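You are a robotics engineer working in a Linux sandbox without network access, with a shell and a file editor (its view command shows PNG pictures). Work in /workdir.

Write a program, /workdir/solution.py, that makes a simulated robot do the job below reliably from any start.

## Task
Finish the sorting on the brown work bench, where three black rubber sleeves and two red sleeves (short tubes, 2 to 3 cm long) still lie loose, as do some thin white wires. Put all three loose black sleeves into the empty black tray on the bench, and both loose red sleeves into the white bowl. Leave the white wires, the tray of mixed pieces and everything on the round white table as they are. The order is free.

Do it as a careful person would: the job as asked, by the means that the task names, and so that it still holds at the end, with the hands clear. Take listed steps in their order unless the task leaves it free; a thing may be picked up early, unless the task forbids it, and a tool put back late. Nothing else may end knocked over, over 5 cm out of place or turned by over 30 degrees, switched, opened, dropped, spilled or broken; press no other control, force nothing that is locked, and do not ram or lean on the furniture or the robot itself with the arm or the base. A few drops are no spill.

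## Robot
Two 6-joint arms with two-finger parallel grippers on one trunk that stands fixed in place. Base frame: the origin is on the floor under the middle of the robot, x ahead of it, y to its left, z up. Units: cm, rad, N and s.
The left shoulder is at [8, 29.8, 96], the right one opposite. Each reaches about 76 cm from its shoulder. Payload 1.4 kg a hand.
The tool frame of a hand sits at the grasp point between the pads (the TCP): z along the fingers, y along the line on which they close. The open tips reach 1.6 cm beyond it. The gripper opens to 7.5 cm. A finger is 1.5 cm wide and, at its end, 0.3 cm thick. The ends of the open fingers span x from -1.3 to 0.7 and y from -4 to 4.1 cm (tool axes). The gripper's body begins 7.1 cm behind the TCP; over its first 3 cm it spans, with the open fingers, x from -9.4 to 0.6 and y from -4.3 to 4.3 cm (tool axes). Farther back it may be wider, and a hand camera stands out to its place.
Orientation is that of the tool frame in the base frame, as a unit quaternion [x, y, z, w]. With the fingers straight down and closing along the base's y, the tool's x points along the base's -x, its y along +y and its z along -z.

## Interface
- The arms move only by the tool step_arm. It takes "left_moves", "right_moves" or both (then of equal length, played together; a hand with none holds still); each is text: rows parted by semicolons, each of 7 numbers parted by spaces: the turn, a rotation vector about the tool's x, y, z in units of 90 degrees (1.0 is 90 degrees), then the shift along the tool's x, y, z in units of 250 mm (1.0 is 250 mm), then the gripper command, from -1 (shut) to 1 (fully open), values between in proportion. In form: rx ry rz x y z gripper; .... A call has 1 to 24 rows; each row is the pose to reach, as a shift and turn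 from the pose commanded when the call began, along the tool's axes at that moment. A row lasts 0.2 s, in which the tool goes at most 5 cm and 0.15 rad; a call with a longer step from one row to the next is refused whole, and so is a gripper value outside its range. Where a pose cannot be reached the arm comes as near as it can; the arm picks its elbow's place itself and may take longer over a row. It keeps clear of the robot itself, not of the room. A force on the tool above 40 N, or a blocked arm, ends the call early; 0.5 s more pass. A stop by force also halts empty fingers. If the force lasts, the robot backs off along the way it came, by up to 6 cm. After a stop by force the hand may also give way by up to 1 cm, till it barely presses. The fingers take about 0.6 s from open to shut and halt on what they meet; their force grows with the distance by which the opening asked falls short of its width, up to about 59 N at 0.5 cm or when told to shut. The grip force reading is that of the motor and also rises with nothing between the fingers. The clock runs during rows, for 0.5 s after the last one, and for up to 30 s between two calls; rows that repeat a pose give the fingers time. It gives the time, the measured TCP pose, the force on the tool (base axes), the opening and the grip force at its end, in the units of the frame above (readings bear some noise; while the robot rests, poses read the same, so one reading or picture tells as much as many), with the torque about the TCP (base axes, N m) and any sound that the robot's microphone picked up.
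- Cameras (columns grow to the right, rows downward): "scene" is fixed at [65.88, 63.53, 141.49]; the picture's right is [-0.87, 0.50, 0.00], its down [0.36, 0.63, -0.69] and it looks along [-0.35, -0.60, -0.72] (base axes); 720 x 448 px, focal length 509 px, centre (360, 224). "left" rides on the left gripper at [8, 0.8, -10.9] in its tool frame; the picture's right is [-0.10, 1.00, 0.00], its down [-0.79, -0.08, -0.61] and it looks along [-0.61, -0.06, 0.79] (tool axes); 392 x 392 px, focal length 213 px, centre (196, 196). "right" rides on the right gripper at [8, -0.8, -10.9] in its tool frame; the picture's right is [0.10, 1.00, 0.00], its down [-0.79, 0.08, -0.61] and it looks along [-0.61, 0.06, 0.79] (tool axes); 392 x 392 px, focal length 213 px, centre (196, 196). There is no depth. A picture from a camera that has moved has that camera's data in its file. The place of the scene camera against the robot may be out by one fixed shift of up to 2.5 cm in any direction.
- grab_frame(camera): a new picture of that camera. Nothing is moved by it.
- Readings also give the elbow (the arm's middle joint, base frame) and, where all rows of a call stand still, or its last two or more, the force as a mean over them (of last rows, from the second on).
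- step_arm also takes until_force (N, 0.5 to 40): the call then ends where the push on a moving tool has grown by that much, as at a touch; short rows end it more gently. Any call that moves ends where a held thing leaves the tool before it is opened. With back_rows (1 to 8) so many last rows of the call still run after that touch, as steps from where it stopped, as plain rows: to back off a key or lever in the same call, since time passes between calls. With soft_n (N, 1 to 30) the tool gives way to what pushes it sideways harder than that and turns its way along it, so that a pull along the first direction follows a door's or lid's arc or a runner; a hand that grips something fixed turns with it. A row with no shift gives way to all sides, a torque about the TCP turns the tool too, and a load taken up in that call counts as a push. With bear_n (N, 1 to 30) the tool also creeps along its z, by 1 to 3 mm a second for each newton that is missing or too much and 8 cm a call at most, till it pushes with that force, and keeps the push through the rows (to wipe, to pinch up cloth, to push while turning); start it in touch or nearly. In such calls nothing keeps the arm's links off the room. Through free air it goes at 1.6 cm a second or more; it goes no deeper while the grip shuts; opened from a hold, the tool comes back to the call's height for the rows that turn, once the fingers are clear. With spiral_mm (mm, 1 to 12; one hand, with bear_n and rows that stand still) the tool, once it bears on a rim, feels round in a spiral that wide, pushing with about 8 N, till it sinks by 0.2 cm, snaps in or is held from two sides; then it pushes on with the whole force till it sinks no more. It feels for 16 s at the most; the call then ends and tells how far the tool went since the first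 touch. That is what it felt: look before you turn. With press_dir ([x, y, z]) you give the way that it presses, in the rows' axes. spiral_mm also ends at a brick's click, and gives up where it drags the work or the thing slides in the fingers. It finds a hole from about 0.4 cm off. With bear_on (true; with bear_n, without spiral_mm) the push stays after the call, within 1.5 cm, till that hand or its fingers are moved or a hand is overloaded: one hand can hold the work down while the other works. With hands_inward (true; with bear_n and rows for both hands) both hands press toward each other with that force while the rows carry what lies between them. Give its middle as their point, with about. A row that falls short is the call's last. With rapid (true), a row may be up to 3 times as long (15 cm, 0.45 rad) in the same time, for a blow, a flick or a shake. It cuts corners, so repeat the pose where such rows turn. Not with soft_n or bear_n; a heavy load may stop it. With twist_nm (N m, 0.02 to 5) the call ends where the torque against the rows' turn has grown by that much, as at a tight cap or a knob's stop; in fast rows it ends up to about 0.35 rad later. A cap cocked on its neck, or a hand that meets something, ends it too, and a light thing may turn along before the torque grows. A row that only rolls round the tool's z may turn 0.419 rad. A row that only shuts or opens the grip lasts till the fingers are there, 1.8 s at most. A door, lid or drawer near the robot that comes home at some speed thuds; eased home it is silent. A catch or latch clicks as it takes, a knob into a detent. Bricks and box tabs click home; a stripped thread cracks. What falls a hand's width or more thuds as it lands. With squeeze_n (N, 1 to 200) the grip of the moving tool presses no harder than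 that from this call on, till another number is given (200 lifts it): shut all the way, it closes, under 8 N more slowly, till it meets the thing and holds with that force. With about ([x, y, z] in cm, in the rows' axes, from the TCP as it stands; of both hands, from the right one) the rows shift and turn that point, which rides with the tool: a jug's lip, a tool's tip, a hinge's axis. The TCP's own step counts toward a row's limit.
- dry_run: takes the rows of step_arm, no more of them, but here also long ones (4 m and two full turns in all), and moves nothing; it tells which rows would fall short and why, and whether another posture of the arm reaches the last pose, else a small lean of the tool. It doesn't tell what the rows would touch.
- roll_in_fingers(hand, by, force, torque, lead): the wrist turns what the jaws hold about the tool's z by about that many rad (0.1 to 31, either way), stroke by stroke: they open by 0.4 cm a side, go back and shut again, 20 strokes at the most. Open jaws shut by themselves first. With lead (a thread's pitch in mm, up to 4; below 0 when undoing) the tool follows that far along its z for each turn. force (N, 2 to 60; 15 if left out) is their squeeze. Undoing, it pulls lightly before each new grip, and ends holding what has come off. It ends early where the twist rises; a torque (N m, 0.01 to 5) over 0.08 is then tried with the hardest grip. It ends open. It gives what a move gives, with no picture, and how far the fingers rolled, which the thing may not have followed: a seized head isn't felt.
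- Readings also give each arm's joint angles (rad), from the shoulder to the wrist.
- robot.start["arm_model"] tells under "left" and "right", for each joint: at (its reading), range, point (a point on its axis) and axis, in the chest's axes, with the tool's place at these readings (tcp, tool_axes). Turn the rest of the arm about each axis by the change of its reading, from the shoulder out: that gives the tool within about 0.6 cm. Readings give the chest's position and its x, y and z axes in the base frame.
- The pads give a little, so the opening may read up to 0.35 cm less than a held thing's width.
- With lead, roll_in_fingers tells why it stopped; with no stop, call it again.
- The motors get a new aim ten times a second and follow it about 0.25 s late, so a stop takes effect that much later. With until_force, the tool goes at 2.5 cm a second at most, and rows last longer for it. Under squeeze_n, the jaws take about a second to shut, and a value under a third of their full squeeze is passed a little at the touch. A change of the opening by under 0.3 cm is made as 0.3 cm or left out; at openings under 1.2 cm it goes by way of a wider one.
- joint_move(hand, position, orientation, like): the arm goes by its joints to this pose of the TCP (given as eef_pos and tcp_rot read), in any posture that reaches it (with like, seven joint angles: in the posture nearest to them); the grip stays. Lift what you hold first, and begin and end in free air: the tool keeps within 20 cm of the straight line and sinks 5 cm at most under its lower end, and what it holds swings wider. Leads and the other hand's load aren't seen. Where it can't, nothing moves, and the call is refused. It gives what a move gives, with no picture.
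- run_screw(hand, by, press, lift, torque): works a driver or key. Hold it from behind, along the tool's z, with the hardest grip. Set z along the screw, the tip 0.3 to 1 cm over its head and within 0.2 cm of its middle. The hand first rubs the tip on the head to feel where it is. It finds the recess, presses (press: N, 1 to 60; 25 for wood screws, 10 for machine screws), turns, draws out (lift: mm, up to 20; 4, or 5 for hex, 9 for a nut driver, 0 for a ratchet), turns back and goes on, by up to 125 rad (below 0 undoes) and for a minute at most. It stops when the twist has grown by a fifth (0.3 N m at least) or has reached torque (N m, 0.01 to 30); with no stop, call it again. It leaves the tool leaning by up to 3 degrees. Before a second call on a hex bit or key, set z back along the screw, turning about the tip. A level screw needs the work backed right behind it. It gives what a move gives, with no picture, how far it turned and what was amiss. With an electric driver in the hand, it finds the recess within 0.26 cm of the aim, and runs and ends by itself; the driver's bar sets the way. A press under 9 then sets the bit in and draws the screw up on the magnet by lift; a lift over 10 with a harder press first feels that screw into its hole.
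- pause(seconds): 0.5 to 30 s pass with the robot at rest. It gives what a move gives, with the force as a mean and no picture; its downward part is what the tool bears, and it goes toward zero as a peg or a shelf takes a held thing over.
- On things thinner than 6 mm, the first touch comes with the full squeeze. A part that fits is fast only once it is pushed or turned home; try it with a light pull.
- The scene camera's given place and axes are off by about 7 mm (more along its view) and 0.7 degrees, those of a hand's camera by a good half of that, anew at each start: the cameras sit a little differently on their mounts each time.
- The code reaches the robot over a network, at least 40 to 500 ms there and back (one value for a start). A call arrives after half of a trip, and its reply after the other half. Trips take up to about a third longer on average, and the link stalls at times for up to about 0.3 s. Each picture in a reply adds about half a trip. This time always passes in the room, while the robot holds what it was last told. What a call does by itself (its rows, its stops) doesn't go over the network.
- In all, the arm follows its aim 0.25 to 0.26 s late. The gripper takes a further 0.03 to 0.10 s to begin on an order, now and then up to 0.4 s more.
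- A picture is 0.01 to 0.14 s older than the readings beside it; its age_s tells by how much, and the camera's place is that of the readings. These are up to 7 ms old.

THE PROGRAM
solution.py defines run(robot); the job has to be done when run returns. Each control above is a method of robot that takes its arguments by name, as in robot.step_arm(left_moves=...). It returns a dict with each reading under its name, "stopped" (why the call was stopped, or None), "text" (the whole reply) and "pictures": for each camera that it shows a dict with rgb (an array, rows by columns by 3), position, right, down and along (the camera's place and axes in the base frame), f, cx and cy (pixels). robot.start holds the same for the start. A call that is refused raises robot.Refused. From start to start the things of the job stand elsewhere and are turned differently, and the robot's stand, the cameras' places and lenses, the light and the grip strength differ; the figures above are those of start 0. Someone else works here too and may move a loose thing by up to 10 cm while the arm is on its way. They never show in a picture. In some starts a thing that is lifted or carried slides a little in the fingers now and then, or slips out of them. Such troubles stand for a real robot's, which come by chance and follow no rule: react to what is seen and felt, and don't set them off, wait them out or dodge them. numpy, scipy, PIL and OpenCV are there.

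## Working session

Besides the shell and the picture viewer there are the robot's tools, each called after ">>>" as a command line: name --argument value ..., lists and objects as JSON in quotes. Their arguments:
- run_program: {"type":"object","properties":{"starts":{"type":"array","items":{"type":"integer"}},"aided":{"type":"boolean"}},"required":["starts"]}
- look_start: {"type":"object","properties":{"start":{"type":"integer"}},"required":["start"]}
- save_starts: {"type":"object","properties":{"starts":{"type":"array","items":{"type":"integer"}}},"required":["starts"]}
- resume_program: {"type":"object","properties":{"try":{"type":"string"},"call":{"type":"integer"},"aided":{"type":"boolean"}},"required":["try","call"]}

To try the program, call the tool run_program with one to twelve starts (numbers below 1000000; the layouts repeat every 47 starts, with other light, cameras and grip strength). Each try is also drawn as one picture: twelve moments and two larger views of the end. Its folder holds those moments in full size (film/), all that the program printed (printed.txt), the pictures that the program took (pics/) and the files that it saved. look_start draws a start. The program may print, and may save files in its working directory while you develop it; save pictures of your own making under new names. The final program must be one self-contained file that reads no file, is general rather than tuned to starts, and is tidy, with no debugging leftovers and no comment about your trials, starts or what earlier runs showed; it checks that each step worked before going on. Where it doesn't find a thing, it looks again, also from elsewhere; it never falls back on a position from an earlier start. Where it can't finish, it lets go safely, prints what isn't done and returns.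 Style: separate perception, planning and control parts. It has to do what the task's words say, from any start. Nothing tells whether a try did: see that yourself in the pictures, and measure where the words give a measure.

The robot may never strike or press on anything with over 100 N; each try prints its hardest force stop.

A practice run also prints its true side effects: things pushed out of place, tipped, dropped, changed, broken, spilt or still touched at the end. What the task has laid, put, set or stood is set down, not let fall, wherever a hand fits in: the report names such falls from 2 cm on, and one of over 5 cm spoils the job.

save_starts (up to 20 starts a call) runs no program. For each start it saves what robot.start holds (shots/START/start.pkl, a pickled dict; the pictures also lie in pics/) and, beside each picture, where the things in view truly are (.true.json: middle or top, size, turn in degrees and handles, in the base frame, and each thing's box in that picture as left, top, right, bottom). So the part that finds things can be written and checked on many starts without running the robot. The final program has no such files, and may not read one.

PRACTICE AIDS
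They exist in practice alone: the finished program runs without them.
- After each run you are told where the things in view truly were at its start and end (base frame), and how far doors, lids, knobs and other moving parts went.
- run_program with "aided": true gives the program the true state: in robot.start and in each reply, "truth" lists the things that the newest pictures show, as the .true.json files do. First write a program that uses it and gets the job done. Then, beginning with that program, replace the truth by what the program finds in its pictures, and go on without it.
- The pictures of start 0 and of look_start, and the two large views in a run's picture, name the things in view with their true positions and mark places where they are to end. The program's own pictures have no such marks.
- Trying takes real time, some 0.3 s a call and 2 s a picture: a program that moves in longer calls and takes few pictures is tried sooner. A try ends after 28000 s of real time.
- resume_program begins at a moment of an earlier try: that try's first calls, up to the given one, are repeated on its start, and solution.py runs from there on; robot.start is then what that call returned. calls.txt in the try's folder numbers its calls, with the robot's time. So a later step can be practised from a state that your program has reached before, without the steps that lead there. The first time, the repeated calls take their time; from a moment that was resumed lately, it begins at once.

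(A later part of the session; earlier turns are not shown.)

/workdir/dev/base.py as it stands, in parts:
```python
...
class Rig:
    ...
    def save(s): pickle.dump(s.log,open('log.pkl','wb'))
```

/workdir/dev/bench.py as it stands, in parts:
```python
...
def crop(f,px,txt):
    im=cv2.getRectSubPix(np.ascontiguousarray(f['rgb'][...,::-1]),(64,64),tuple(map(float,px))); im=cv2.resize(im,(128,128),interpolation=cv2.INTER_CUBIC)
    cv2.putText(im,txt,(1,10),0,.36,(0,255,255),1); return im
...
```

```bash
cd /workdir && sed -n 1080,1601p solution.py
```

```text
# ---------------------------------------------------------------------------------------------
# Control
# ---------------------------------------------------------------------------------------------

class Setback(Exception):
    """A step did not go as it was meant to."""


class Arm:
    """Moves one arm. Its postures are those that the motors read."""

    ROW_SHIFT, ROW_TURN, ROWS_PER_CALL = 3.5, 0.13, 22
    FIRST_SQUEEZE, SQUEEZE = 6, 16

    def __init__(self, robot, side):
        self.robot, self.side, self.reading = robot, side, robot.start
        self.kinematics = Kinematics(robot.start["arm_model"][side],
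                                     np.array(robot.start["chest position"]))
        self.command = self.posture
        self.grip = self.opening

    @property
    def position(self):
        return np.array(self.reading[self.side + "_eef_pos"])

    @property
    def posture(self):
        axes = Rotation.from_quat(self.reading[self.side + "_tcp_rot"]).as_matrix()
        return self.kinematics.inverse(self.position, axes)

    @property
    def opening(self):
        return self.reading[self.side + "_opening"]

    def _send(self, postures, **options):
        origin, frame = self.kinematics.forward(self.command)
        positions, axes = self.kinematics.forward(np.array(postures))
        rows = np.column_stack([Rotation.from_matrix(frame.T @ axes).as_rotvec() / (np.pi / 2),
                                (positions - origin) @ frame / 25,
                                np.full(len(postures), np.clip(self.grip / 3.75 - 1, -1, 1))])
        text = "; ".join(" ".join(f"{value:.5f}" for value in row) for row in rows)
        try:
            self.reading = self.robot.step_arm(**{self.side + "_moves": text}, **options)
        except self.robot.Refused as refusal:
            raise Setback(refusal) from refusal
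        self.command = postures[-1]
        if self.reading["stopped"] or norm(self.position - positions[-1]) > 4:
            self.command = self.posture
            raise Setback(self.reading["stopped"] or "the arm fell short")

    def follow(self, waypoints, pace=1.0):
        """Go through the postures, easing in and out."""
        path = np.array([self.command, *waypoints])
        path = np.concatenate([np.linspace(a, b, 40) for a, b in zip(path, path[1:])])
        positions, axes = self.kinematics.forward(path)
        turns = Rotation.from_matrix(axes[:-1].swapaxes(1, 2) @ axes[1:]).magnitude()
        steps = np.maximum(norm(np.diff(positions, axis=0)) / self.ROW_SHIFT, turns / self.ROW_TURN)
        progress = np.concatenate([[0], np.cumsum(steps / pace + 1e-9)])
        for count in itertools.count(1):
            speeds = np.minimum(np.minimum(np.arange(count) + 1, count - np.arange(count)) / 3, 1)
            if speeds.sum() >= progress[-1]:
                break
        marks = np.cumsum(speeds) / speeds.sum() * progress[-1]
        rows = np.column_stack([np.interp(marks, progress, angles) for angles in path.T])
        for first in range(0, count, self.ROWS_PER_CALL):
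            self._send(rows[first:first + self.ROWS_PER_CALL])

    def settle(self):
        """Wait until the hand has come to rest."""
        for _ in range(6):
            before = self.position
            self._send([self.command] * 2)
            if norm(self.position - before) < 0.06:
                return

    def anchor(self):
        """Rows are relative, so state the commanded pose outright wherever it may be in doubt."""
        position, axes = self.kinematics.forward(self.command)
        with contextlib.suppress(self.robot.Refused):
            self.reading = self.robot.joint_move(
                hand=self.side, position=position.tolist(),
                orientation=Rotation.from_matrix(axes).as_quat().tolist())

    def nudge(self, shift):
        kinematics = self.kinematics
        position, axes = kinematics.forward(self.command)
        posture = np.clip(kinematics.inverse(position + shift, axes),
                          kinematics.low + 0.015, kinematics.high - 0.015)
        if posture[2] > -0.1:
            raise Setback("the arm is stretched out")
        self._send([(self.command + posture) / 2, posture])

    def feel_down(self, goal, overshoot):
        """Lower the hand to a goal and a little beyond; returns the posture of a touch, if any.

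        The force reading is too coarse for this: a touch shows as the hand no longer following.
        """
        aim, stalled = self.kinematics.forward(goal)[0], 0.0
        while self.position[2] > aim[2] - overshoot:
            before = self.position
            if not stalled:
                touch = self.posture
            height = before[2] - aim[2]
            step = np.clip(height / 2.5, 0.35, 0.8)
            sideways = np.clip(0.5 * (aim - before)[:2], -0.3, 0.3) * (height > 0.4 and not stalled)
            self.nudge(at_height(sideways, -step))
            stalled = 0.0 if before[2] - self.position[2] > 0.28 * step else stalled + step
            lag = self.position[2] - self.kinematics.forward(self.command)[0][2]
            if lag > 3 or (stalled > 1 and lag > 1.2 and height < 0.8):
                self._ease_off(self.kinematics.forward(touch)[0][2], stalled)
                return touch
        return None

    def _ease_off(self, level, pressed):
        """Take the pressure off the fingertips, so that they slide freely over the surface."""
        for step in [pressed] + [0.15] * 12:
            self.nudge(step * UP)
            if self.position[2] > level - 0.015:
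                return

    def set_grip(self, opening, squeeze=SQUEEZE):
        self.grip = opening
        self._send([self.command] * 5, squeeze_n=squeeze)

    def _shut(self, squeeze):
        """A jolt as the fingers meet a thing is no failure: the opening tells the outcome."""
        with contextlib.suppress(Setback):
            self.set_grip(0, squeeze)

    def pinch(self, width):
        """Shut gently on a thing; fingers that catch on the bench's edge are eased over it."""
        opening = self.grip
        for _ in range(4):
            self._shut(self.FIRST_SQUEEZE)
            if self.opening < width + 0.25:
                self._shut(self.SQUEEZE)
                return
            self._ease_off(self.position[2] + 0.08, 0.15)
        self.set_grip(opening)
        raise Setback("the fingers are blocked")

    @property
    def holding(self):
        force = self.reading[self.side + "_finger_force"]
        return self.grip == 0 and self.opening > 0.4 and force > 2


# ---------------------------------------------------------------------------------------------
# The job
# ---------------------------------------------------------------------------------------------

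class Sorter:
    MAX_MOVES, MAX_SEARCHES = 20, 8
    RELAY_COST, CLEARING_COST = 4, 2
    LOOKING_GRIP = 2.8

    def __init__(self, robot):
        self.robot = robot
        self.arms = {side: Arm(robot, side) for side in SIDES}
        self.world = WorldModel(robot.start, self.arms)
        self.planner = Planner(self.world)
        self.parked = set()
        self.load = None
        self.sorted = {kind: [] for kind in JOB}
        self.movable = set(VESSEL_SHIFT)
        self.cells = at_height(grid(range(30, 82, 3), range(-48, 49, 3)), BENCH_Z)
        self.unseen = np.ones(len(self.cells))

    # Moving about

    def pose(self, side):
        return self.world.tool_pose(side, self.arms[side].posture)

    def rise(self, side):
        position, axes = self.pose(side)
        if position[2] + lowest(axes, self.planner.hand) < TRAVEL_Z - 1.5:
            self.arms[side].follow(self.planner.shaft(side, position, axes), pace=0.5)

    def go_over(self, side, target):
        self.travel(side, self.planner.raised(side, target.position, target.axes))

    def lower(self, side, target):
        arm = self.arms[side]
        self.go_over(side, target)
        arm.follow(self.planner.shaft(side, target.position, target.axes)[::-1], pace=0.4)
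        arm.feel_down(self.world.posture_for(side, target.position, target.axes), 0.0)
        if self.pose(side)[0][2] > target.position[2] + 1.7:
            raise Setback("the hand met something on its way down")

    def travel(self, side, goal):
        for other in SIDES:
            if other != side:
                self.park(other)
        self.parked.discard(side)
        self.fly(side, goal)

    def fly(self, side, goal):
        self.rise(side)
        self.arms[side].follow(self.planner.route(side, self.arms[side].command, goal))

    def park(self, side):
        if side not in self.parked:
            self.fly(side, self.planner.parking(side))
            self.arms[side].anchor()
            self.parked.add(side)

    # Looking

    def look(self, source):
        for side in SIDES.keys() - self.parked:
            self.arms[side].settle()
        rgb = self.robot.grab_frame(camera=source)["pictures"][source]["rgb"]
        hands = {side: (arm.posture, arm.opening) for side, arm in self.arms.items()}
        picture, seen = self.world.observe(source, rgb, hands)
        self.unseen[picture.shows(self.cells)] *= 0.4 if source == "scene" else 0.15
        return seen

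    def explore(self, side, eagerness):
        """Look with a hand from a new place, at what has been seen least or only once."""
        doubtful = [sleeve.point for sleeve in self.world.present(*JOB) if sleeve.seen == 1]
        worth = np.concatenate([self.unseen / self.unseen.sum(), np.full(len(doubtful), 0.15)])
        goal = self.planner.viewpoint(side, self.arms[side].posture,
                                      np.vstack([self.cells, *doubtful]), eagerness * worth)
        self.travel(side, goal)
        self.unseen[self.planner.in_view(side, goal, self.cells)] *= 0.6
        return self.look(side)

    def survey(self):
        for side, arm in self.arms.items():
            arm.grip = self.LOOKING_GRIP
            self.park(side)
        self.look("scene")
        for side in SIDES:
            for _ in range(4):
                self.explore(side, 3)

    def search(self):
        for side in sorted(SIDES, key=self.parked.__contains__):
            self.explore(side, 15)
            self.explore(side, 15)
        self.look("scene")

    def suspect(self, place):
        """Near a place, a sleeve may have come to lie since the bench was last seen."""
        nearness = np.exp(-(norm(self.cells[:, :2] - place[:2]) / 13) ** 2)
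        self.unseen = np.maximum(self.unseen, 0.02 + nearness)

    def loose(self, kind):
        return [sleeve for sleeve in self.world.present(kind) if sleeve.seen > 1]

    # Choosing what to do next

    def plan_release(self, side, load):
        vessel = self.world.vessel(JOB[load.kind][0])
        return self.planner.into_vessel(side, load, vessel, self.sorted[load.kind],
                                        self.arms[side].posture)

    def release_costs(self, kind):
        """How hard each arm finds it to put a sleeve away, and the cost of passing it on."""
        load = Load(kind, sleeve_points(kind, PINCH, np.array([1, 0, 0])))
        releases = {side: self.plan_release(side, load) for side in SIDES}
        costs = {side: release.cost if release else np.inf for side, release in releases.items()}
        return costs, min(costs.values()) + self.RELAY_COST

    def ways(self, side, sleeve):
        """What an arm can do about a sleeve, each with its cost."""
        planner, posture = self.planner, self.arms[side].posture
        grasp = planner.grasp(side, sleeve, sleeve.xy, posture)
        if grasp:
            yield grasp.cost, (self.move, side, sleeve)
        for vessel in self.world.present(*VESSELS):
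            if vessel.kind in self.movable and vessel.beyond_rim(sleeve.point) < ELBOW_ROOM:
                shift = planner.clearing(vessel, sleeve)
                grip = shift is not None and planner.rim_grip(side, vessel, shift, posture)
                grasp = grip and planner.grasp_after_shift(side, sleeve, vessel, shift, posture)
                if grasp:
                    yield (self.CLEARING_COST + grip.cost + grasp.cost,
                           (self.make_room, side, vessel, shift))

    def choose(self):
        """The easiest next step, as a method with its arguments, if there is any."""
        options = [(np.inf, None)]
        for kind, (name, _) in JOB.items():
            if self.loose(kind) and self.world.vessel(name):
                costs, relay = self.release_costs(kind)
                for sleeve, side in itertools.product(self.loose(kind), SIDES):
                    rest = min(costs[side], relay) + (side in self.parked) + 3 / sleeve.seen
                    options += [(cost + rest, step) for cost, step in self.ways(side, sleeve)]
        return min(options, key=lambda option: option[0])[1]

    # Making room

    def make_room(self, side, vessel, shift):
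        """Draw a vessel by its rim a little away from a sleeve; each vessel is moved only once."""
        arm, planned_for = self.arms[side], vessel.xy
        grip = self.planner.rim_grip(side, vessel, shift, arm.posture)
        arm.grip = grip.opening
        self.go_over(side, grip)
        if not self.confirm_vessel(side, vessel.kind, planned_for, within=0.7):
            raise Setback(f"the {vessel.kind} is not where it was")
        self.lower(side, grip)
        arm.pinch(1.2)
        self.movable.remove(vessel.kind)
        for _ in range(6):
            arm.nudge(shift / 6)
        arm.set_grip(grip.opening)
        self.rise(side)
        if not self.confirm_vessel(side, vessel.kind, planned_for + shift[:2], within=2.0):
            raise Setback(f"the {vessel.kind} did not follow the hand")

    # Moving one sleeve

    def look_again(self, side, sleeve, xy):
        """The sleeve and its place as the hand sees it, or None if it is gone.

        Where it is merely hidden from the hand, its last place stands.
        """
        seen = [(thing, place) for thing, place in self.look(side).items()
                if thing.kind == sleeve.kind and norm(place - xy) < 2.5]
        self.look("scene")
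        if not seen and (sleeve.missed or not sleeve.present):
            sleeve.present = False
            return None
        return min(seen, key=lambda item: norm(item[1] - xy), default=(sleeve, xy))

    def give_up(self, grasp, reason):
        """A setback after which another grasp is preferred."""
        if grasp:
            self.planner.tried.append(grasp)
        return Setback(reason)

    def close_in(self, side, sleeve):
        """Go to just over a sleeve, looking and planning anew until the hand is lined up."""
        arm, xy, expected = self.arms[side], sleeve.xy, np.inf
        for looks in range(7):
            grasp = self.planner.grasp(side, sleeve, xy, arm.posture)
            if not grasp or grasp.cost > expected + 2 * self.CLEARING_COST:
                raise self.give_up(grasp, "something has come in the way of the grasp")
            position, axes = self.pose(side)
            offset, expected = grasp.hover - position, grasp.cost
            over = looks and np.abs(axes - grasp.axes).max() < 0.3 and norm(offset[:2]) < 2.5
            if over and norm(offset) < 2:
                return sleeve, xy, grasp
            arm.grip = grasp.opening
            if over:
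                arm.follow([*self.planner.shaft(side, grasp.hover, grasp.axes)[::-1],
                            self.world.posture_for(side, grasp.hover, grasp.axes)], pace=0.5)
            else:
                self.travel(side, self.planner.raised(side, grasp.hover, grasp.axes))
            sighted = self.look_again(side, sleeve, xy)
            if not sighted:
                raise self.give_up(grasp, "the sleeve is not where it was")
            sleeve, xy = sighted
        raise self.give_up(grasp, "the hand did not line up with the sleeve")

    def pick(self, side, sleeve):
        arm, world = self.arms[side], self.world
        sleeve, xy, grasp = self.close_in(side, sleeve)
        self.planner.tried.append(grasp)
        arm.grip = grasp.opening
        arm.follow([world.posture_for(side, grasp.position + 1.7 * UP, grasp.axes)], pace=0.4)
        touch = arm.feel_down(world.posture_for(side, grasp.position, grasp.axes), 1.2)
        position, axes = self.pose(side)
        fingers = hand_points(grasp.opening)
        tip = fingers[(fingers @ axes[2]).argmin()]
        if position[2] + axes[2] @ tip > BENCH_Z + 1.3:
            raise Setback("the hand met something over the sleeve")
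        if touch is not None:
            world.note_touch(side, touch, tip, BENCH_Z)
        self.load, sleeve.present = self.planner.load(sleeve, xy, grasp), False
        arm.pinch(self.load.width)
        if not arm.holding:
            raise Setback("the fingers shut on nothing")
        self.rise(side)
        self.check_grip(side)

    def check_grip(self, side):
        if not self.arms[side].holding:
            raise Setback("the sleeve slipped out")

    def confirm_vessel(self, side, name, xy, within):
        """Whether a vessel is seen at a place.

        A low hand sees a rim obliquely, so the last word lies with the scene camera or, in
        doubt, with a look from higher up.
        """
        def sees(source):
            return any(thing.kind == name for thing in self.look(source))

        def in_place():
            return norm(self.world.vessel(name).xy - xy) < within

        agreed = sees(side) and in_place()
        if sees("scene") or agreed:
            return in_place()
        position, axes = self.pose(side)
        self.travel(side, self.planner.raised(side, position - 8 * axes[:, 2], axes, TRAVEL_Z + 10))
        return sees(side) and in_place()

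    def deliver(self, side):
        """Put the sleeve into its vessel, or pass it on if the other arm gets there far better."""
        name, confirmed = JOB[self.load.kind][0], False
        for _ in range(5):
            if not confirmed:
                costs, relay = self.release_costs(self.load.kind)
                if costs[side] > relay:
                    self.lay_aside(side)
                    return
            release = self.plan_release(side, self.load)
            if not release:
                raise Setback(f"the {name} is out of reach")
            if confirmed:
                self.set_down(side, release)
                return
            self.go_over(side, release)
            self.check_grip(side)
            confirmed = self.confirm_vessel(side, name, self.world.vessel(name).xy, within=1.5)
        raise Setback(f"the {name} was not found again")

    def lay_aside(self, side):
        """Set the sleeve down in the middle of the bench, or else where it was picked up."""
        release = self.planner.onto_bench(side, self.load, self.arms[side].posture)
        self.set_down(side, release or self.planner.tried[-1])

    def set_down(self, side, release):
        arm = self.arms[side]
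        self.lower(side, release)
        self.check_grip(side)
        arm.set_grip(release.opening)
        if arm.opening < self.load.width + 0.3:
            raise Setback("the fingers did not open")
        self.note_release(release.position + release.axes @ PINCH)

    def note_release(self, place):
        """The sleeve has left the fingers at a place: inside its vessel, it counts as sorted."""
        vessel = self.world.vessel(JOB[self.load.kind][0])
        if vessel.beyond_rim(place) < -1.5 and place[2] < TRAVEL_Z:
            self.sorted[self.load.kind].append(place[:2] - vessel.xy)
        self.suspect(place)
        self.load = None

    def move(self, side, sleeve):
        self.pick(side, sleeve)
        self.deliver(side)
        self.rise(side)
        self.look(side)

    # Setbacks

    def attempt(self, step, *arguments):
        """Do a step; if it fails, get the hands empty and clear. Tells whether it worked."""
        try:
            step(*arguments)
            return True
        except Setback as setback:
            print(f"Setback: {setback}")
        for _ in range(3):
            with contextlib.suppress(Setback):
                for side in sorted(SIDES.keys() - self.parked):
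                    self.recover(side)
                break
        return False

    def recover(self, side):
        arm = self.arms[side]
        position, axes = self.pose(side)
        self.suspect(position)
        arm.settle()
        if self.load and not arm.holding:
            self.note_release(position + axes @ PINCH)
        if not self.load:
            arm.set_grip(max(arm.grip, 2.0))
        self.rise(side)
        arm.anchor()
        self.look(side)
        self.look("scene")
        if self.load:
            self.lay_aside(side)
            self.rise(side)

    # The whole job

    def missing(self):
        """How many sleeves of each kind are not put away, or are seen lying loose."""
        counts = {kind: max(count - len(self.sorted[kind]), len(self.loose(kind)))
                  for kind, (_, count) in JOB.items()}
        return {kind: count for kind, count in counts.items() if count > 0}

    def sort(self):
        """Work until a last search of the bench finds nothing left, or nothing helps."""
        if not any(self.attempt(self.survey) for _ in range(3)):
            return
        moves = searches = 0
        while moves < self.MAX_MOVES and searches < self.MAX_SEARCHES and not self.load:
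            step = self.choose()
            if step:
                moves += 1
                self.attempt(*step)
            else:
                searches += 1
                if self.attempt(self.search) and not self.missing():
                    return

    def finish(self):
        """Put back what is still held, get the hands clear and tell how the job stands."""
        for side in sorted(SIDES.keys() - self.parked):
            if self.load:
                self.attempt(self.set_down, side, self.planner.tried[-1])
            self.attempt(self.park, side)
        for kind, count in self.missing().items():
            print(f"Not done: {count} {kind} sleeve(s) not set down in the {JOB[kind][0]}, "
                  f"{len(self.loose(kind))} of them seen loose on the bench.")
        if not self.missing():
            print("Done: the black sleeves are in the tray and the red ones in the bowl.")


def run(robot):
    sorter = Sorter(robot)
    sorter.sort()
    sorter.finish()
```

>>> run_program --starts '[30,31,32,33,34,35]'

```text
start 30: the program ran to its end; ended at 419 s after 247 calls; force stops 0; side effects: none; picture: runs/026_start30/film.png
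truly, at the start (base frame, cm): black sleeve middle [33.7, -18.2, 72.6], turned -123.0 degrees; spare tray middle [58.9, -32.5, 74.7], turned -9.0 degrees; black sleeve middle [41.1, -26.0, 72.6], turned 171.0 degrees; black sleeve middle [40.3, -34.4, 72.6], turned -177.0 degrees; red sleeve middle [37.7, 9.2, 72.4], turned 161.0 degrees; cereal bowl middle [66.1, -5.6, 75.4], turned 96.0 degrees; red sleeve middle [48.0, -7.8, 72.4], turned 130.0 degrees; white wire middle [39.0, -12.6, 72.1], turned 0.0 degrees; white wire middle [43.0, -48.1, 72.1], turned -30.0 degrees; white wire middle [53.0, -46.1, 72.1], turned -90.0 degrees
truly, at the end (base frame, cm): black sleeve middle [58.7, -32.0, 73.0], turned -141.0 degrees; spare tray middle [58.7, -32.5, 74.7], turned -9.0 degrees; black sleeve middle [55.6, -34.6, 73.0], turned 160.0 degrees; black sleeve middle [55.3, -30.1, 73.0], turned -165.0 degrees; red sleeve middle [65.7, -6.3, 73.2], turned -169.0 degrees; cereal bowl middle [66.1, -5.6, 75.4], turned 96.0 degrees; red sleeve middle [67.4, -4.5, 73.2], turned 24.0 degrees; white wire middle [43.0, -48.1, 72.1], turned -30.0 degrees; white wire middle [39.0, -12.6, 72.1], turned 0.0 degrees
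Done: the black sleeves are in the tray and the red ones in the bowl.

start 31: the program ran to its end; ended at 481 s after 261 calls; force stops 0; side effects: none; picture: runs/026_start31/film.png
truly, at the start (base frame, cm): black sleeve middle [50.3, -11.4, 72.6], turned 93.0 degrees; spare tray middle [76.1, -24.1, 74.7], turned -46.0 degrees; black sleeve middle [44.0, -6.8, 72.6], turned 120.0 degrees; black sleeve middle [48.1, -31.0, 72.6], turned 26.0 degrees; red sleeve middle [48.5, -1.7, 72.4], turned -106.0 degrees; cereal bowl middle [66.3, 3.9, 75.4], turned -160.0 degrees; red sleeve middle [46.9, 22.1, 72.4], turned 149.0 degrees; white wire middle [49.0, 1.5, 72.1], turned 0.0 degrees; white wire middle [53.0, -34.0, 72.1], turned -30.0 degrees
truly, at the end (base frame, cm): black sleeve middle [75.3, -24.6, 73.0], turned 30.0 degrees; spare tray middle [76.2, -24.0, 74.7], turned -46.0 degrees; black sleeve middle [77.4, -26.1, 73.0], turned 59.0 degrees; black sleeve middle [77.0, -20.7, 73.0], turned -54.0 degrees; red sleeve middle [65.4, 3.9, 73.5], turned -25.0 degrees; cereal bowl middle [66.3, 3.9, 75.4], turned -160.0 degrees; red sleeve middle [67.4, 3.0, 73.2], turned 155.0 degrees; white wire middle [53.0, -34.0, 72.1], turned -30.0 degrees
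Done: the black sleeves are in the tray and the red ones in the bowl.

start 32: the program ran to its end; ended at 352 s after 256 calls; force stops 0; side effects: none; picture: runs/026_start32/film.png
truly, at the start (base frame, cm): black sleeve middle [46.1, -0.4, 72.6], turned 104.0 degrees; spare tray middle [58.8, 3.0, 74.7], turned 1.0 degrees; black sleeve middle [39.5, -5.0, 72.6], turned -134.0 degrees; black sleeve middle [40.3, -11.7, 72.6], turned 83.0 degrees; red sleeve middle [50.8, 31.7, 72.4], turned -42.0 degrees; cereal bowl middle [66.4, 31.6, 75.4], turned -96.0 degrees; red sleeve middle [45.0, 22.2, 72.4], turned 64.0 degrees; white wire middle [44.0, 19.5, 72.1], turned 0.0 degrees; white wire middle [48.0, -16.0, 72.1], turned -30.0 degrees
truly, at the end (base frame, cm): black sleeve middle [59.4, 4.1, 73.0], turned 112.0 degrees; spare tray middle [58.8, 3.0, 74.7], turned 1.0 degrees; black sleeve middle [56.2, 1.0, 73.0], turned -165.0 degrees; black sleeve middle [59.6, 0.5, 73.0], turned 103.0 degrees; red sleeve middle [66.4, 31.5, 73.2], turned 2.0 degrees; cereal bowl middle [66.4, 31.6, 75.4], turned -96.0 degrees; red sleeve middle [68.4, 29.8, 73.2], turned 64.0 degrees; white wire middle [44.0, 19.5, 72.1], turned 0.0 degrees; white wire middle [48.0, -16.0, 72.1], turned -30.0 degrees
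Done: the black sleeves are in the tray and the red ones in the bowl.

start 33: the program ran to its end; ended at 527 s after 256 calls; force stops 0; side effects: none; picture: runs/026_start33/film.png
truly, at the start (base frame, cm): black sleeve middle [59.5, -4.2, 72.6], turned 133.0 degrees; spare tray middle [80.2, -19.0, 74.7], turned 153.0 degrees; black sleeve middle [51.2, -15.2, 72.6], turned 85.0 degrees; black sleeve middle [46.1, -31.9, 72.6], turned 150.0 degrees; red sleeve middle [56.1, 1.8, 72.4], turned -121.0 degrees; cereal bowl middle [71.8, 8.8, 75.4], turned -7.0 degrees; red sleeve middle [59.8, 20.5, 72.4], turned 24.0 degrees; white wire middle [49.0, -2.9, 72.1], turned 0.0 degrees; white wire middle [53.0, -38.4, 72.1], turned -30.0 degrees
truly, at the end (base frame, cm): black sleeve middle [77.4, -22.2, 73.8], turned -147.0 degrees; spare tray middle [80.1, -19.0, 74.7], turned 153.0 degrees; black sleeve middle [77.5, -20.8, 73.0], turned -26.0 degrees; black sleeve middle [77.8, -19.0, 73.0], turned 160.0 degrees; red sleeve middle [71.9, 10.6, 73.2], turned -105.0 degrees; cereal bowl middle [71.8, 8.8, 75.4], turned -6.0 degrees; red sleeve middle [71.6, 8.8, 73.2], turned -17.0 degrees; white wire middle [53.0, -38.4, 72.1], turned -30.0 degrees
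Done: the black sleeves are in the tray and the red ones in the bowl.

start 34: the program ran to its end; ended at 496 s after 252 calls; force stops 0; side effects: none; picture: runs/026_start34/film.png
truly, at the start (base frame, cm): black sleeve middle [39.4, 4.4, 72.6], turned 167.0 degrees; spare tray middle [71.6, -19.9, 74.7], turned 7.0 degrees; black sleeve middle [51.8, -7.9, 72.6], turned -114.0 degrees; black sleeve middle [57.5, -10.9, 72.6], turned -108.0 degrees; red sleeve middle [40.7, 7.9, 72.4], turned -58.0 degrees; cereal bowl middle [69.6, 5.2, 75.4], turned -92.0 degrees; red sleeve middle [44.3, 14.5, 72.4], turned 175.0 degrees; white wire middle [47.6, 5.5, 72.1], turned 0.0 degrees; white wire middle [51.6, -30.0, 72.1], turned -30.0 degrees
truly, at the end (base frame, cm): black sleeve middle [71.5, -19.5, 73.0], turned -173.0 degrees; spare tray middle [71.6, -19.7, 74.7], turned 7.0 degrees; black sleeve middle [72.1, -17.6, 73.0], turned -170.0 degrees; black sleeve middle [73.1, -21.8, 73.0], turned -158.0 degrees; red sleeve middle [69.4, 4.3, 73.2], turned -29.0 degrees; cereal bowl middle [69.6, 5.2, 75.4], turned -92.0 degrees; red sleeve middle [71.8, 4.4, 73.2], turned 162.0 degrees; white wire middle [51.6, -30.0, 72.1], turned -30.0 degrees
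Done: the black sleeves are in the tray and the red ones in the bowl.

start 35: the program ran to its end; ended at 469 s after 265 calls; force stops 0; side effects: none; picture: runs/026_start35/film.png
truly, at the start (base frame, cm): black sleeve middle [45.5, 5.8, 72.6], turned -136.0 degrees; spare tray middle [66.8, -8.5, 74.7], turned -105.0 degrees; black sleeve middle [39.0, -17.7, 72.6], turned -164.0 degrees; black sleeve middle [48.1, -19.4, 72.6], turned 82.0 degrees; red sleeve middle [38.6, 28.3, 72.4], turned -17.0 degrees; cereal bowl middle [66.4, 22.1, 75.4], turned 104.0 degrees; red sleeve middle [49.0, 22.9, 72.4], turned 134.0 degrees; white wire middle [44.0, 11.3, 72.1], turned 0.0 degrees; white wire middle [48.0, -24.2, 72.1], turned -30.0 degrees
truly, at the end (base frame, cm): black sleeve middle [69.9, -5.1, 73.0], turned 153.0 degrees; spare tray middle [66.6, -8.6, 74.7], turned -105.0 degrees; black sleeve middle [66.6, -5.2, 73.0], turned 145.0 degrees; black sleeve middle [70.3, -10.6, 73.0], turned 91.0 degrees; red sleeve middle [67.3, 22.2, 73.2], turned -8.0 degrees; cereal bowl middle [66.4, 22.1, 75.4], turned 104.0 degrees; red sleeve middle [65.6, 21.6, 73.2], turned 169.0 degrees; white wire middle [48.0, -24.2, 72.1], turned -30.0 degrees; white wire middle [44.0, 11.3, 72.1], turned 0.0 degrees
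Done: the black sleeves are in the tray and the red ones in the bowl.
```

```bash
cd /workdir && md5sum solution.py && cp solution.py dev/solution_026.py && grep -c DBG solution.py; for s in 30 31 32 33 34 35; do echo "== $s"; cat runs/026_start$s/printed.txt; done; ls runs | tail -3
```

```text
086a1ac8088edb0d4c56bef91f8487af  solution.py
0
== 30
Done: the black sleeves are in the tray and the red ones in the bowl.
== 31
Done: the black sleeves are in the tray and the red ones in the bowl.
== 32
Done: the black sleeves are in the tray and the red ones in the bowl.
== 33
Done: the black sleeves are in the tray and the red ones in the bowl.
== 34
Done: the black sleeves are in the tray and the red ones in the bowl.
== 35
Done: the black sleeves are in the tray and the red ones in the bowl.
026_start33
026_start34
026_start35
```

View /workdir/runs/026_start33/film.png

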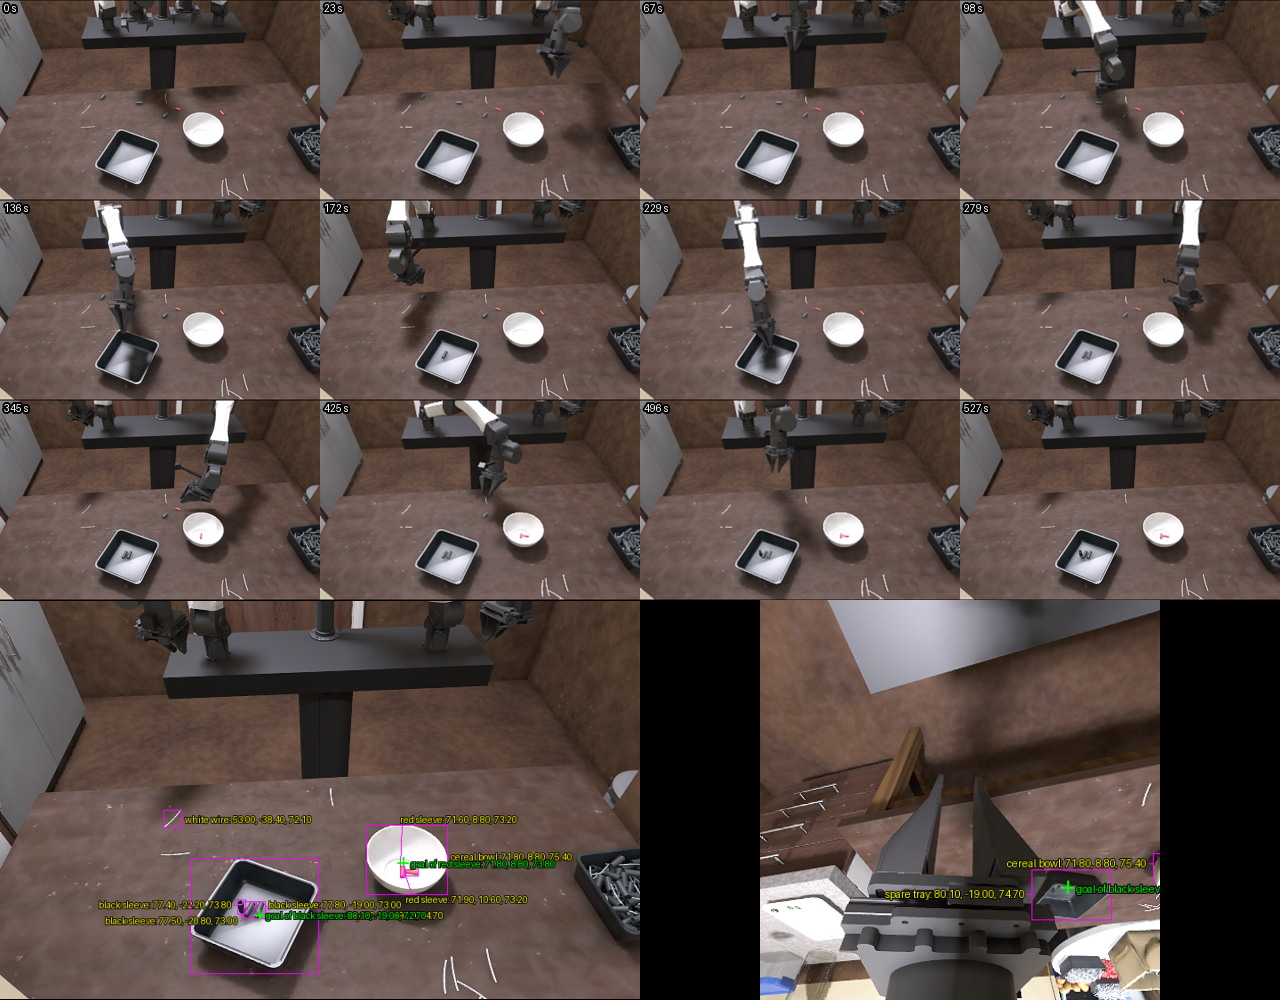

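>>> run_program --starts '[36,37,38,39,40,41,42,43,44,45,46]'

```text
start 36: the program ran to its end; ended at 460 s after 254 calls; force stops 0; side effects: none; picture: runs/027_start36/film.png
truly, at the start (base frame, cm): black sleeve middle [39.6, -31.6, 72.6], turned -148.0 degrees; spare tray middle [66.0, -30.8, 74.7], turned -98.0 degrees; black sleeve middle [35.2, -25.9, 72.6], turned -124.0 degrees; black sleeve middle [34.6, -45.9, 72.6], turned -140.0 degrees; red sleeve middle [36.5, -3.9, 72.4], turned -25.0 degrees; cereal bowl middle [59.0, -2.8, 75.4], turned 45.0 degrees; red sleeve middle [43.5, 8.9, 72.4], turned 21.0 degrees; white wire middle [39.0, -11.7, 72.1], turned 0.0 degrees; white wire middle [43.0, -47.2, 72.1], turned -30.0 degrees; white wire middle [53.0, -45.2, 72.1], turned -90.0 degrees
truly, at the end (base frame, cm): black sleeve middle [62.9, -29.6, 73.0], turned 179.0 degrees; spare tray middle [66.0, -30.8, 74.7], turned -98.0 degrees; black sleeve middle [64.0, -32.9, 73.0], turned -110.0 degrees; black sleeve middle [68.9, -33.1, 73.0], turned -83.0 degrees; red sleeve middle [58.9, -3.1, 73.2], turned -152.0 degrees; cereal bowl middle [59.0, -2.8, 75.4], turned 45.0 degrees; red sleeve middle [59.9, -1.0, 73.2], turned -10.0 degrees; white wire middle [43.0, -47.2, 72.1], turned -30.0 degrees; white wire middle [39.0, -11.7, 72.1], turned 0.0 degrees; white wire middle [53.0, -45.2, 72.1], turned -90.0 degrees
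truly, parts that move: spray bottle trigger turns from 0 (shut) to 20 (open) degrees: -0 at the start, -0 to -0 on the way, -0 at the end; kitchen scale tare button slides from 0 (shut) to 2 (open) mm: -0 at the start, -0 to -0 on the way, -0 at the end
Done: the black sleeves are in the tray and the red ones in the bowl.

start 37: the program ran to its end; ended at 516 s after 257 calls; force stops 0; side effects: none; picture: runs/027_start37/film.png
truly, at the start (base frame, cm): black sleeve middle [46.7, -3.7, 72.6], turned -55.0 degrees; spare tray middle [74.2, -3.6, 74.7], turned -25.0 degrees; black sleeve middle [43.1, -2.2, 72.6], turned -102.0 degrees; black sleeve middle [54.6, 0.9, 72.6], turned -59.0 degrees; red sleeve middle [53.5, 8.8, 72.4], turned 58.0 degrees; cereal bowl middle [77.2, 16.9, 75.4], turned 179.0 degrees; red sleeve middle [52.5, 42.6, 72.4], turned -169.0 degrees; white wire middle [49.0, 14.8, 72.1], turned 0.0 degrees; white wire middle [53.0, -20.7, 72.1], turned -30.0 degrees; white wire middle [63.0, -18.7, 72.1], turned -90.0 degrees
truly, at the end (base frame, cm): black sleeve middle [74.0, -3.6, 73.0], turned 19.0 degrees; spare tray middle [74.2, -3.6, 74.7], turned -25.0 degrees; black sleeve middle [75.1, -6.2, 73.0], turned -136.0 degrees; black sleeve middle [73.1, -2.0, 73.0], turned -13.0 degrees; red sleeve middle [77.6, 15.9, 73.2], turned 166.0 degrees; cereal bowl middle [77.2, 16.9, 75.4], turned 179.0 degrees; red sleeve middle [76.5, 17.7, 73.2], turned -176.0 degrees; white wire middle [53.0, -20.7, 72.1], turned -30.0 degrees; white wire middle [49.0, 14.8, 72.1], turned 0.0 degrees
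Done: the black sleeves are in the tray and the red ones in the bowl.

start 38: the program ran to its end; ended at 559 s after 252 calls; force stops 0; side effects: none; picture: runs/027_start38/film.png
truly, at the start (base frame, cm): black sleeve middle [51.5, 5.9, 72.6], turned -117.0 degrees; spare tray middle [77.3, -7.3, 74.7], turned 175.0 degrees; black sleeve middle [44.8, 6.0, 72.6], turned 168.0 degrees; black sleeve middle [60.5, -20.2, 72.6], turned 142.0 degrees; red sleeve middle [52.4, 35.5, 72.4], turned -117.0 degrees; cereal bowl middle [73.4, 12.4, 75.4], turned 99.0 degrees; red sleeve middle [66.8, 28.2, 72.4], turned -19.0 degrees; white wire middle [49.0, 16.5, 72.1], turned 0.0 degrees; white wire middle [53.0, -19.0, 72.1], turned -30.0 degrees
truly, at the end (base frame, cm): black sleeve middle [76.9, -12.5, 73.0], turned -155.0 degrees; spare tray middle [77.3, -7.3, 74.7], turned 175.0 degrees; black sleeve middle [75.1, -9.1, 73.0], turned 178.0 degrees; black sleeve middle [74.6, -7.8, 73.0], turned -176.0 degrees; red sleeve middle [74.1, 12.3, 73.2], turned 166.0 degrees; cereal bowl middle [73.4, 12.4, 75.4], turned 99.0 degrees; red sleeve middle [74.2, 11.3, 73.2], turned -13.0 degrees; white wire middle [49.0, 16.5, 72.1], turned 0.0 degrees; white wire middle [53.0, -19.0, 72.1], turned -30.0 degrees
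Done: the black sleeves are in the tray and the red ones in the bowl.

start 39: the program ran to its end; ended at 443 s after 261 calls; force stops 0; side effects: none; picture: runs/027_start39/film.png
truly, at the start (base frame, cm): black sleeve middle [44.2, 13.5, 72.6], turned 155.0 degrees; spare tray middle [68.7, 0.6, 74.7], turned -85.0 degrees; black sleeve middle [47.2, -2.0, 72.6], turned 147.0 degrees; black sleeve middle [59.0, -12.0, 72.6], turned 146.0 degrees; red sleeve middle [50.0, 19.9, 72.4], turned -94.0 degrees; cereal bowl middle [73.8, 22.0, 75.4], turned -46.0 degrees; red sleeve middle [56.2, 21.1, 72.4], turned -2.0 degrees; white wire middle [49.0, 12.9, 72.1], turned 0.0 degrees; white wire middle [53.0, -22.6, 72.1], turned -30.0 degrees
truly, at the end (base frame, cm): black sleeve middle [68.3, -1.8, 73.8], turned 165.0 degrees; spare tray middle [68.8, 0.6, 74.7], turned -85.0 degrees; black sleeve middle [68.5, 1.1, 73.0], turned -177.0 degrees; black sleeve middle [67.2, 3.5, 73.0], turned -166.0 degrees; red sleeve middle [77.2, 21.6, 74.1], turned -8.0 degrees; cereal bowl middle [73.8, 22.0, 75.4], turned -46.0 degrees; red sleeve middle [75.5, 21.9, 73.2], turned -5.0 degrees; white wire middle [53.0, -22.6, 72.1], turned -30.0 degrees; white wire middle [49.0, 12.9, 72.1], turned 0.0 degrees
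Done: the black sleeves are in the tray and the red ones in the bowl.

start 40: the program ran to its end; ended at 487 s after 260 calls; force stops 0; side effects: none; picture: runs/027_start40/film.png
truly, at the start (base frame, cm): black sleeve middle [48.2, -0.9, 72.6], turned -108.0 degrees; spare tray middle [79.9, -11.7, 74.7], turned -122.0 degrees; black sleeve middle [58.1, -10.7, 72.6], turned 115.0 degrees; black sleeve middle [47.8, -15.7, 72.6], turned -90.0 degrees; red sleeve middle [54.8, 12.0, 72.4], turned 84.0 degrees; cereal bowl middle [70.0, 9.6, 75.4], turned -99.0 degrees; red sleeve middle [68.1, 28.4, 72.4], turned 0.0 degrees; white wire middle [52.0, 5.5, 72.1], turned 0.0 degrees; white wire middle [56.0, -30.0, 72.1], turned -30.0 degrees
truly, at the end (base frame, cm): black sleeve middle [77.0, -16.4, 73.0], turned -179.0 degrees; spare tray middle [79.9, -11.7, 74.7], turned -122.0 degrees; black sleeve middle [77.2, -10.7, 73.0], turned -14.0 degrees; black sleeve middle [77.2, -14.0, 73.0], turned -170.0 degrees; red sleeve middle [71.4, 8.8, 73.2], turned 156.0 degrees; cereal bowl middle [70.0, 9.6, 75.4], turned -99.0 degrees; red sleeve middle [72.2, 9.3, 73.2], turned -33.0 degrees; white wire middle [56.0, -30.0, 72.1], turned -30.0 degrees
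Done: the black sleeves are in the tray and the red ones in the bowl.

start 41: the program ran to its end; ended at 462 s after 274 calls; force stops 0; side effects: none; picture: runs/027_start41/film.png
truly, at the start (base frame, cm): black sleeve middle [41.6, -23.6, 72.6], turned 19.0 degrees; spare tray middle [73.6, -22.0, 74.7], turned -150.0 degrees; black sleeve middle [41.3, -17.8, 72.6], turned -153.0 degrees; black sleeve middle [42.3, -35.3, 72.6], turned 8.0 degrees; red sleeve middle [47.3, -7.5, 72.4], turned -161.0 degrees; cereal bowl middle [67.0, 1.5, 75.4], turned -21.0 degrees; white wire middle [44.0, -3.3, 72.1], turned 0.0 degrees; white wire middle [48.0, -38.8, 72.1], turned -30.0 degrees
truly, at the end (base frame, cm): black sleeve middle [75.0, -25.1, 73.0], turned 29.0 degrees; spare tray middle [73.6, -22.0, 74.7], turned -150.0 degrees; black sleeve middle [72.1, -22.4, 73.0], turned -151.0 degrees; black sleeve middle [76.6, -20.8, 73.0], turned 68.0 degrees; red sleeve middle [69.0, 2.2, 73.2], turned -156.0 degrees; cereal bowl middle [67.0, 1.5, 75.4], turned -21.0 degrees; red sleeve middle [68.2, 0.8, 73.2], turned -28.0 degrees; white wire middle [48.0, -38.8, 72.1], turned -30.0 degrees; white wire middle [58.0, -36.8, 72.1], turned -90.0 degrees
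Done: the black sleeves are in the tray and the red ones in the bowl.

start 42: the program ran to its end; ended at 455 s after 259 calls; force stops 1, the hardest at 40 N; side effects: none; picture: runs/027_start42/film.png
truly, at the start (base frame, cm): black sleeve middle [39.7, 18.0, 72.6], turned 55.0 degrees; spare tray middle [62.5, -5.8, 74.7], turned 10.0 degrees; black sleeve middle [47.9, -14.0, 72.6], turned -92.0 degrees; black sleeve middle [38.9, -15.8, 72.6], turned -144.0 degrees; red sleeve middle [50.0, 17.2, 72.4], turned -98.0 degrees; cereal bowl middle [66.6, 19.6, 75.4], turned -45.0 degrees; red sleeve middle [40.8, 37.7, 72.4], turned 87.0 degrees; white wire middle [44.0, 14.3, 72.1], turned 0.0 degrees
truly, at the end (base frame, cm): black sleeve middle [59.1, -3.0, 73.0], turned 13.0 degrees; spare tray middle [62.6, -6.3, 74.7], turned 9.0 degrees; black sleeve middle [63.6, -7.9, 73.0], turned -91.0 degrees; black sleeve middle [60.6, -7.9, 73.0], turned -174.0 degrees; red sleeve middle [65.9, 18.9, 73.2], turned -14.0 degrees; cereal bowl middle [66.6, 19.6, 75.4], turned -45.0 degrees; red sleeve middle [68.7, 19.3, 73.2], turned -10.0 degrees; white wire middle [48.0, -21.2, 72.1], turned -30.0 degrees; white wire middle [44.0, 14.3, 72.1], turned 0.0 degrees
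Done: the black sleeves are in the tray and the red ones in the bowl.

start 43: the program ran to its end; ended at 494 s after 255 calls; force stops 0; side effects: none; picture: runs/027_start43/film.png
truly, at the start (base frame, cm): black sleeve middle [46.1, 10.9, 72.6], turned 55.0 degrees; spare tray middle [71.4, -8.4, 74.7], turned -137.0 degrees; black sleeve middle [48.5, 0.8, 72.6], turned -93.0 degrees; black sleeve middle [45.7, -13.9, 72.6], turned -33.0 degrees; red sleeve middle [52.9, 21.9, 72.4], turned 0.0 degrees; cereal bowl middle [70.4, 17.0, 75.4], turned 126.0 degrees; red sleeve middle [41.0, 37.2, 72.4], turned -160.0 degrees; white wire middle [44.0, 14.0, 72.1], turned 0.0 degrees; white wire middle [48.0, -21.5, 72.1], turned -30.0 degrees; white wire middle [58.0, -19.5, 72.1], turned -90.0 degrees
truly, at the end (base frame, cm): black sleeve middle [73.3, -9.1, 73.0], turned 61.0 degrees; spare tray middle [71.4, -8.4, 74.7], turned -137.0 degrees; black sleeve middle [69.1, -6.4, 73.0], turned -134.0 degrees; black sleeve middle [70.7, -9.5, 73.0], turned 38.0 degrees; red sleeve middle [70.4, 15.3, 73.2], turned 5.0 degrees; cereal bowl middle [70.4, 17.0, 75.4], turned 126.0 degrees; red sleeve middle [71.3, 16.9, 73.2], turned 171.0 degrees; white wire middle [48.0, -21.5, 72.1], turned -30.0 degrees
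Done: the black sleeves are in the tray and the red ones in the bowl.

start 44: the program ran to its end; ended at 502 s after 251 calls; force stops 1, the hardest at 40 N; side effects: none; picture: runs/027_start44/film.png
truly, at the start (base frame, cm): black sleeve middle [43.3, -4.9, 72.6], turned 127.0 degrees; spare tray middle [65.5, -13.5, 74.7], turned -89.0 degrees; black sleeve middle [34.7, -11.2, 72.6], turned -2.0 degrees; black sleeve middle [30.9, -3.8, 72.6], turned -63.0 degrees; red sleeve middle [36.0, 13.6, 72.4], turned 120.0 degrees; cereal bowl middle [52.4, 7.8, 75.4], turned 91.0 degrees; red sleeve middle [36.7, 20.8, 72.4], turned 125.0 degrees; white wire middle [38.3, 10.5, 72.1], turned 0.0 degrees; white wire middle [42.3, -25.0, 72.1], turned -30.0 degrees; white wire middle [52.3, -23.0, 72.1], turned -90.0 degrees; white wire middle [62.2, 21.8, 72.1], turned -17.0 degrees; white wire middle [61.9, 23.5, 72.1], turned -6.0 degrees; white wire middle [61.0, 30.1, 72.1], turned -4.0 degrees
truly, at the end (base frame, cm): black sleeve middle [62.4, -12.4, 73.0], turned -179.0 degrees; spare tray middle [65.4, -13.5, 74.7], turned -89.0 degrees; black sleeve middle [63.2, -16.6, 73.0], turned -6.0 degrees; black sleeve middle [67.4, -15.4, 73.0], turned -97.0 degrees; red sleeve middle [52.8, 8.2, 73.2], turned 40.0 degrees; cereal bowl middle [52.4, 7.8, 75.4], turned 91.0 degrees; red sleeve middle [54.3, 6.6, 73.2], turned 112.0 degrees; white wire middle [42.3, -25.0, 72.1], turned -30.0 degrees; white wire middle [38.3, 10.5, 72.1], turned 0.0 degrees; white wire middle [52.3, -23.0, 72.1], turned -90.0 degrees; mix tray middle [51.0, 60.0, 74.7], turned -86.0 degrees
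truly, parts that move: spray bottle trigger turns from 0 (shut) to 20 (open) degrees: -0 at the start, -0 to -0 on the way, -0 at the end
Done: the black sleeves are in the tray and the red ones in the bowl.

start 45: the program ran to its end; ended at 504 s after 263 calls; force stops 1, the hardest at 40 N; side effects: none; picture: runs/027_start45/film.png
truly, at the start (base frame, cm): black sleeve middle [47.9, -12.6, 72.6], turned 131.0 degrees; spare tray middle [73.3, -28.5, 74.7], turned 109.0 degrees; black sleeve middle [56.8, -13.4, 72.6], turned 145.0 degrees; black sleeve middle [45.6, -41.0, 72.6], turned 177.0 degrees; red sleeve middle [48.9, -4.1, 72.4], turned -19.0 degrees; cereal bowl middle [67.6, 0.6, 75.4], turned -132.0 degrees; red sleeve middle [54.8, 19.1, 72.4], turned 21.0 degrees; white wire middle [49.0, -10.1, 72.1], turned 0.0 degrees; white wire middle [53.0, -45.6, 72.1], turned -30.0 degrees
truly, at the end (base frame, cm): black sleeve middle [74.2, -27.9, 73.0], turned -179.0 degrees; spare tray middle [73.4, -28.8, 74.7], turned 109.0 degrees; black sleeve middle [76.2, -24.1, 73.0], turned 115.0 degrees; black sleeve middle [73.2, -33.2, 73.0], turned 177.0 degrees; red sleeve middle [68.5, 1.5, 73.2], turned 27.0 degrees; cereal bowl middle [67.6, 0.6, 75.4], turned -132.0 degrees; red sleeve middle [69.5, 0.0, 73.2], turned -15.0 degrees; white wire middle [53.0, -45.6, 72.1], turned -30.0 degrees; white wire middle [49.0, -10.1, 72.1], turned 0.0 degrees
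Done: the black sleeves are in the tray and the red ones in the bowl.

start 46: the program ran to its end; ended at 473 s after 249 calls; force stops 0; side effects: none; picture: runs/027_start46/film.png
truly, at the start (base frame, cm): black sleeve middle [40.0, 5.8, 72.6], turned 149.0 degrees; spare tray middle [69.5, -5.5, 74.7], turned -5.0 degrees; black sleeve middle [45.0, -0.9, 72.6], turned -13.0 degrees; black sleeve middle [51.0, -28.3, 72.6], turned -76.0 degrees; red sleeve middle [47.8, 33.0, 72.4], turned -113.0 degrees; cereal bowl middle [69.6, 16.3, 75.4], turned -108.0 degrees; red sleeve middle [46.4, 26.1, 72.4], turned 69.0 degrees; white wire middle [47.4, 10.5, 72.1], turned 0.0 degrees; white wire middle [51.4, -25.0, 72.1], turned -30.0 degrees; white wire middle [61.4, -23.0, 72.1], turned -90.0 degrees
truly, at the end (base frame, cm): black sleeve middle [68.6, -5.5, 73.0], turned -6.0 degrees; spare tray middle [69.5, -5.5, 74.7], turned -5.0 degrees; black sleeve middle [69.2, -1.6, 73.0], turned 2.0 degrees; black sleeve middle [71.5, -5.1, 73.0], turned -30.0 degrees; red sleeve middle [68.4, 15.8, 73.2], turned 154.0 degrees; cereal bowl middle [69.6, 16.3, 75.4], turned -108.0 degrees; red sleeve middle [70.3, 16.2, 73.2], turned -13.0 degrees; white wire middle [51.4, -25.0, 72.1], turned -30.0 degrees; white wire middle [47.4, 10.5, 72.1], turned 0.0 degrees
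Done: the black sleeves are in the tray and the red ones in the bowl.
```

```bash
cd /workdir && md5sum solution.py && ls runs/027_start42 runs/027_start42/film && head -5 runs/027_start42/calls.txt | cut -c1-250; for s in 42 44 45; do echo "== $s"; cat runs/027_start$s/printed.txt; grep -n -i -B3 -A3 "stop\|force" runs/027_start$s/calls.txt | cut -c1-200 | head -20; done
```

```text
086a1ac8088edb0d4c56bef91f8487af  solution.py
runs/027_start42:
calls.txt
film
film.png
pics
printed.txt
solution.py

runs/027_start42/film:
00_0s.png
01_24s.png
02_75s.png
03_99s.png
04_124s.png
05_165s.png
06_196s.png
07_257s.png
08_290s.png
09_351s.png
10_437s.png
11_455s.png
1 2.3 s step_arm
2 3.2 s joint_move
3 6.0 s step_arm
4 6.9 s joint_move
5 7.1 s grab_frame
== 42
Done: the black sleeves are in the tray and the red ones in the bowl.
== 44
Done: the black sleeves are in the tray and the red ones in the bowl.
== 45
Done: the black sleeves are in the tray and the red ones in the bowl.
```

```bash
cd /workdir && cmp solution.py runs/027_start46/solution.py && echo same && python3 - <<'E'
import glob
from PIL import Image, ImageDraw
ims=[]
for s in range(30,47):
    d=glob.glob(f'runs/02[67]_start{s}')[0]
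    f=sorted(glob.glob(d+'/film/*.png'))[-1]
    im=Image.open(f).convert('RGB'); w,h=im.size
    im=im.crop((int(w*.1),int(h*.35),int(w*.9),h)).resize((480,244))
    ImageDraw.Draw(im).text((4,4),str(s),fill='yellow'); ims.append(im)
M=Image.new('RGB',(480*3,244*6))
for i,im in enumerate(ims): M.paste(im,(480*(i%3),244*(i//3)))
M.save('dev/final_ends.png')
E
for s in 42 44 45; do awk 'NF>4' runs/027_start$s/calls.txt | head -3; done
```

```text
same
```

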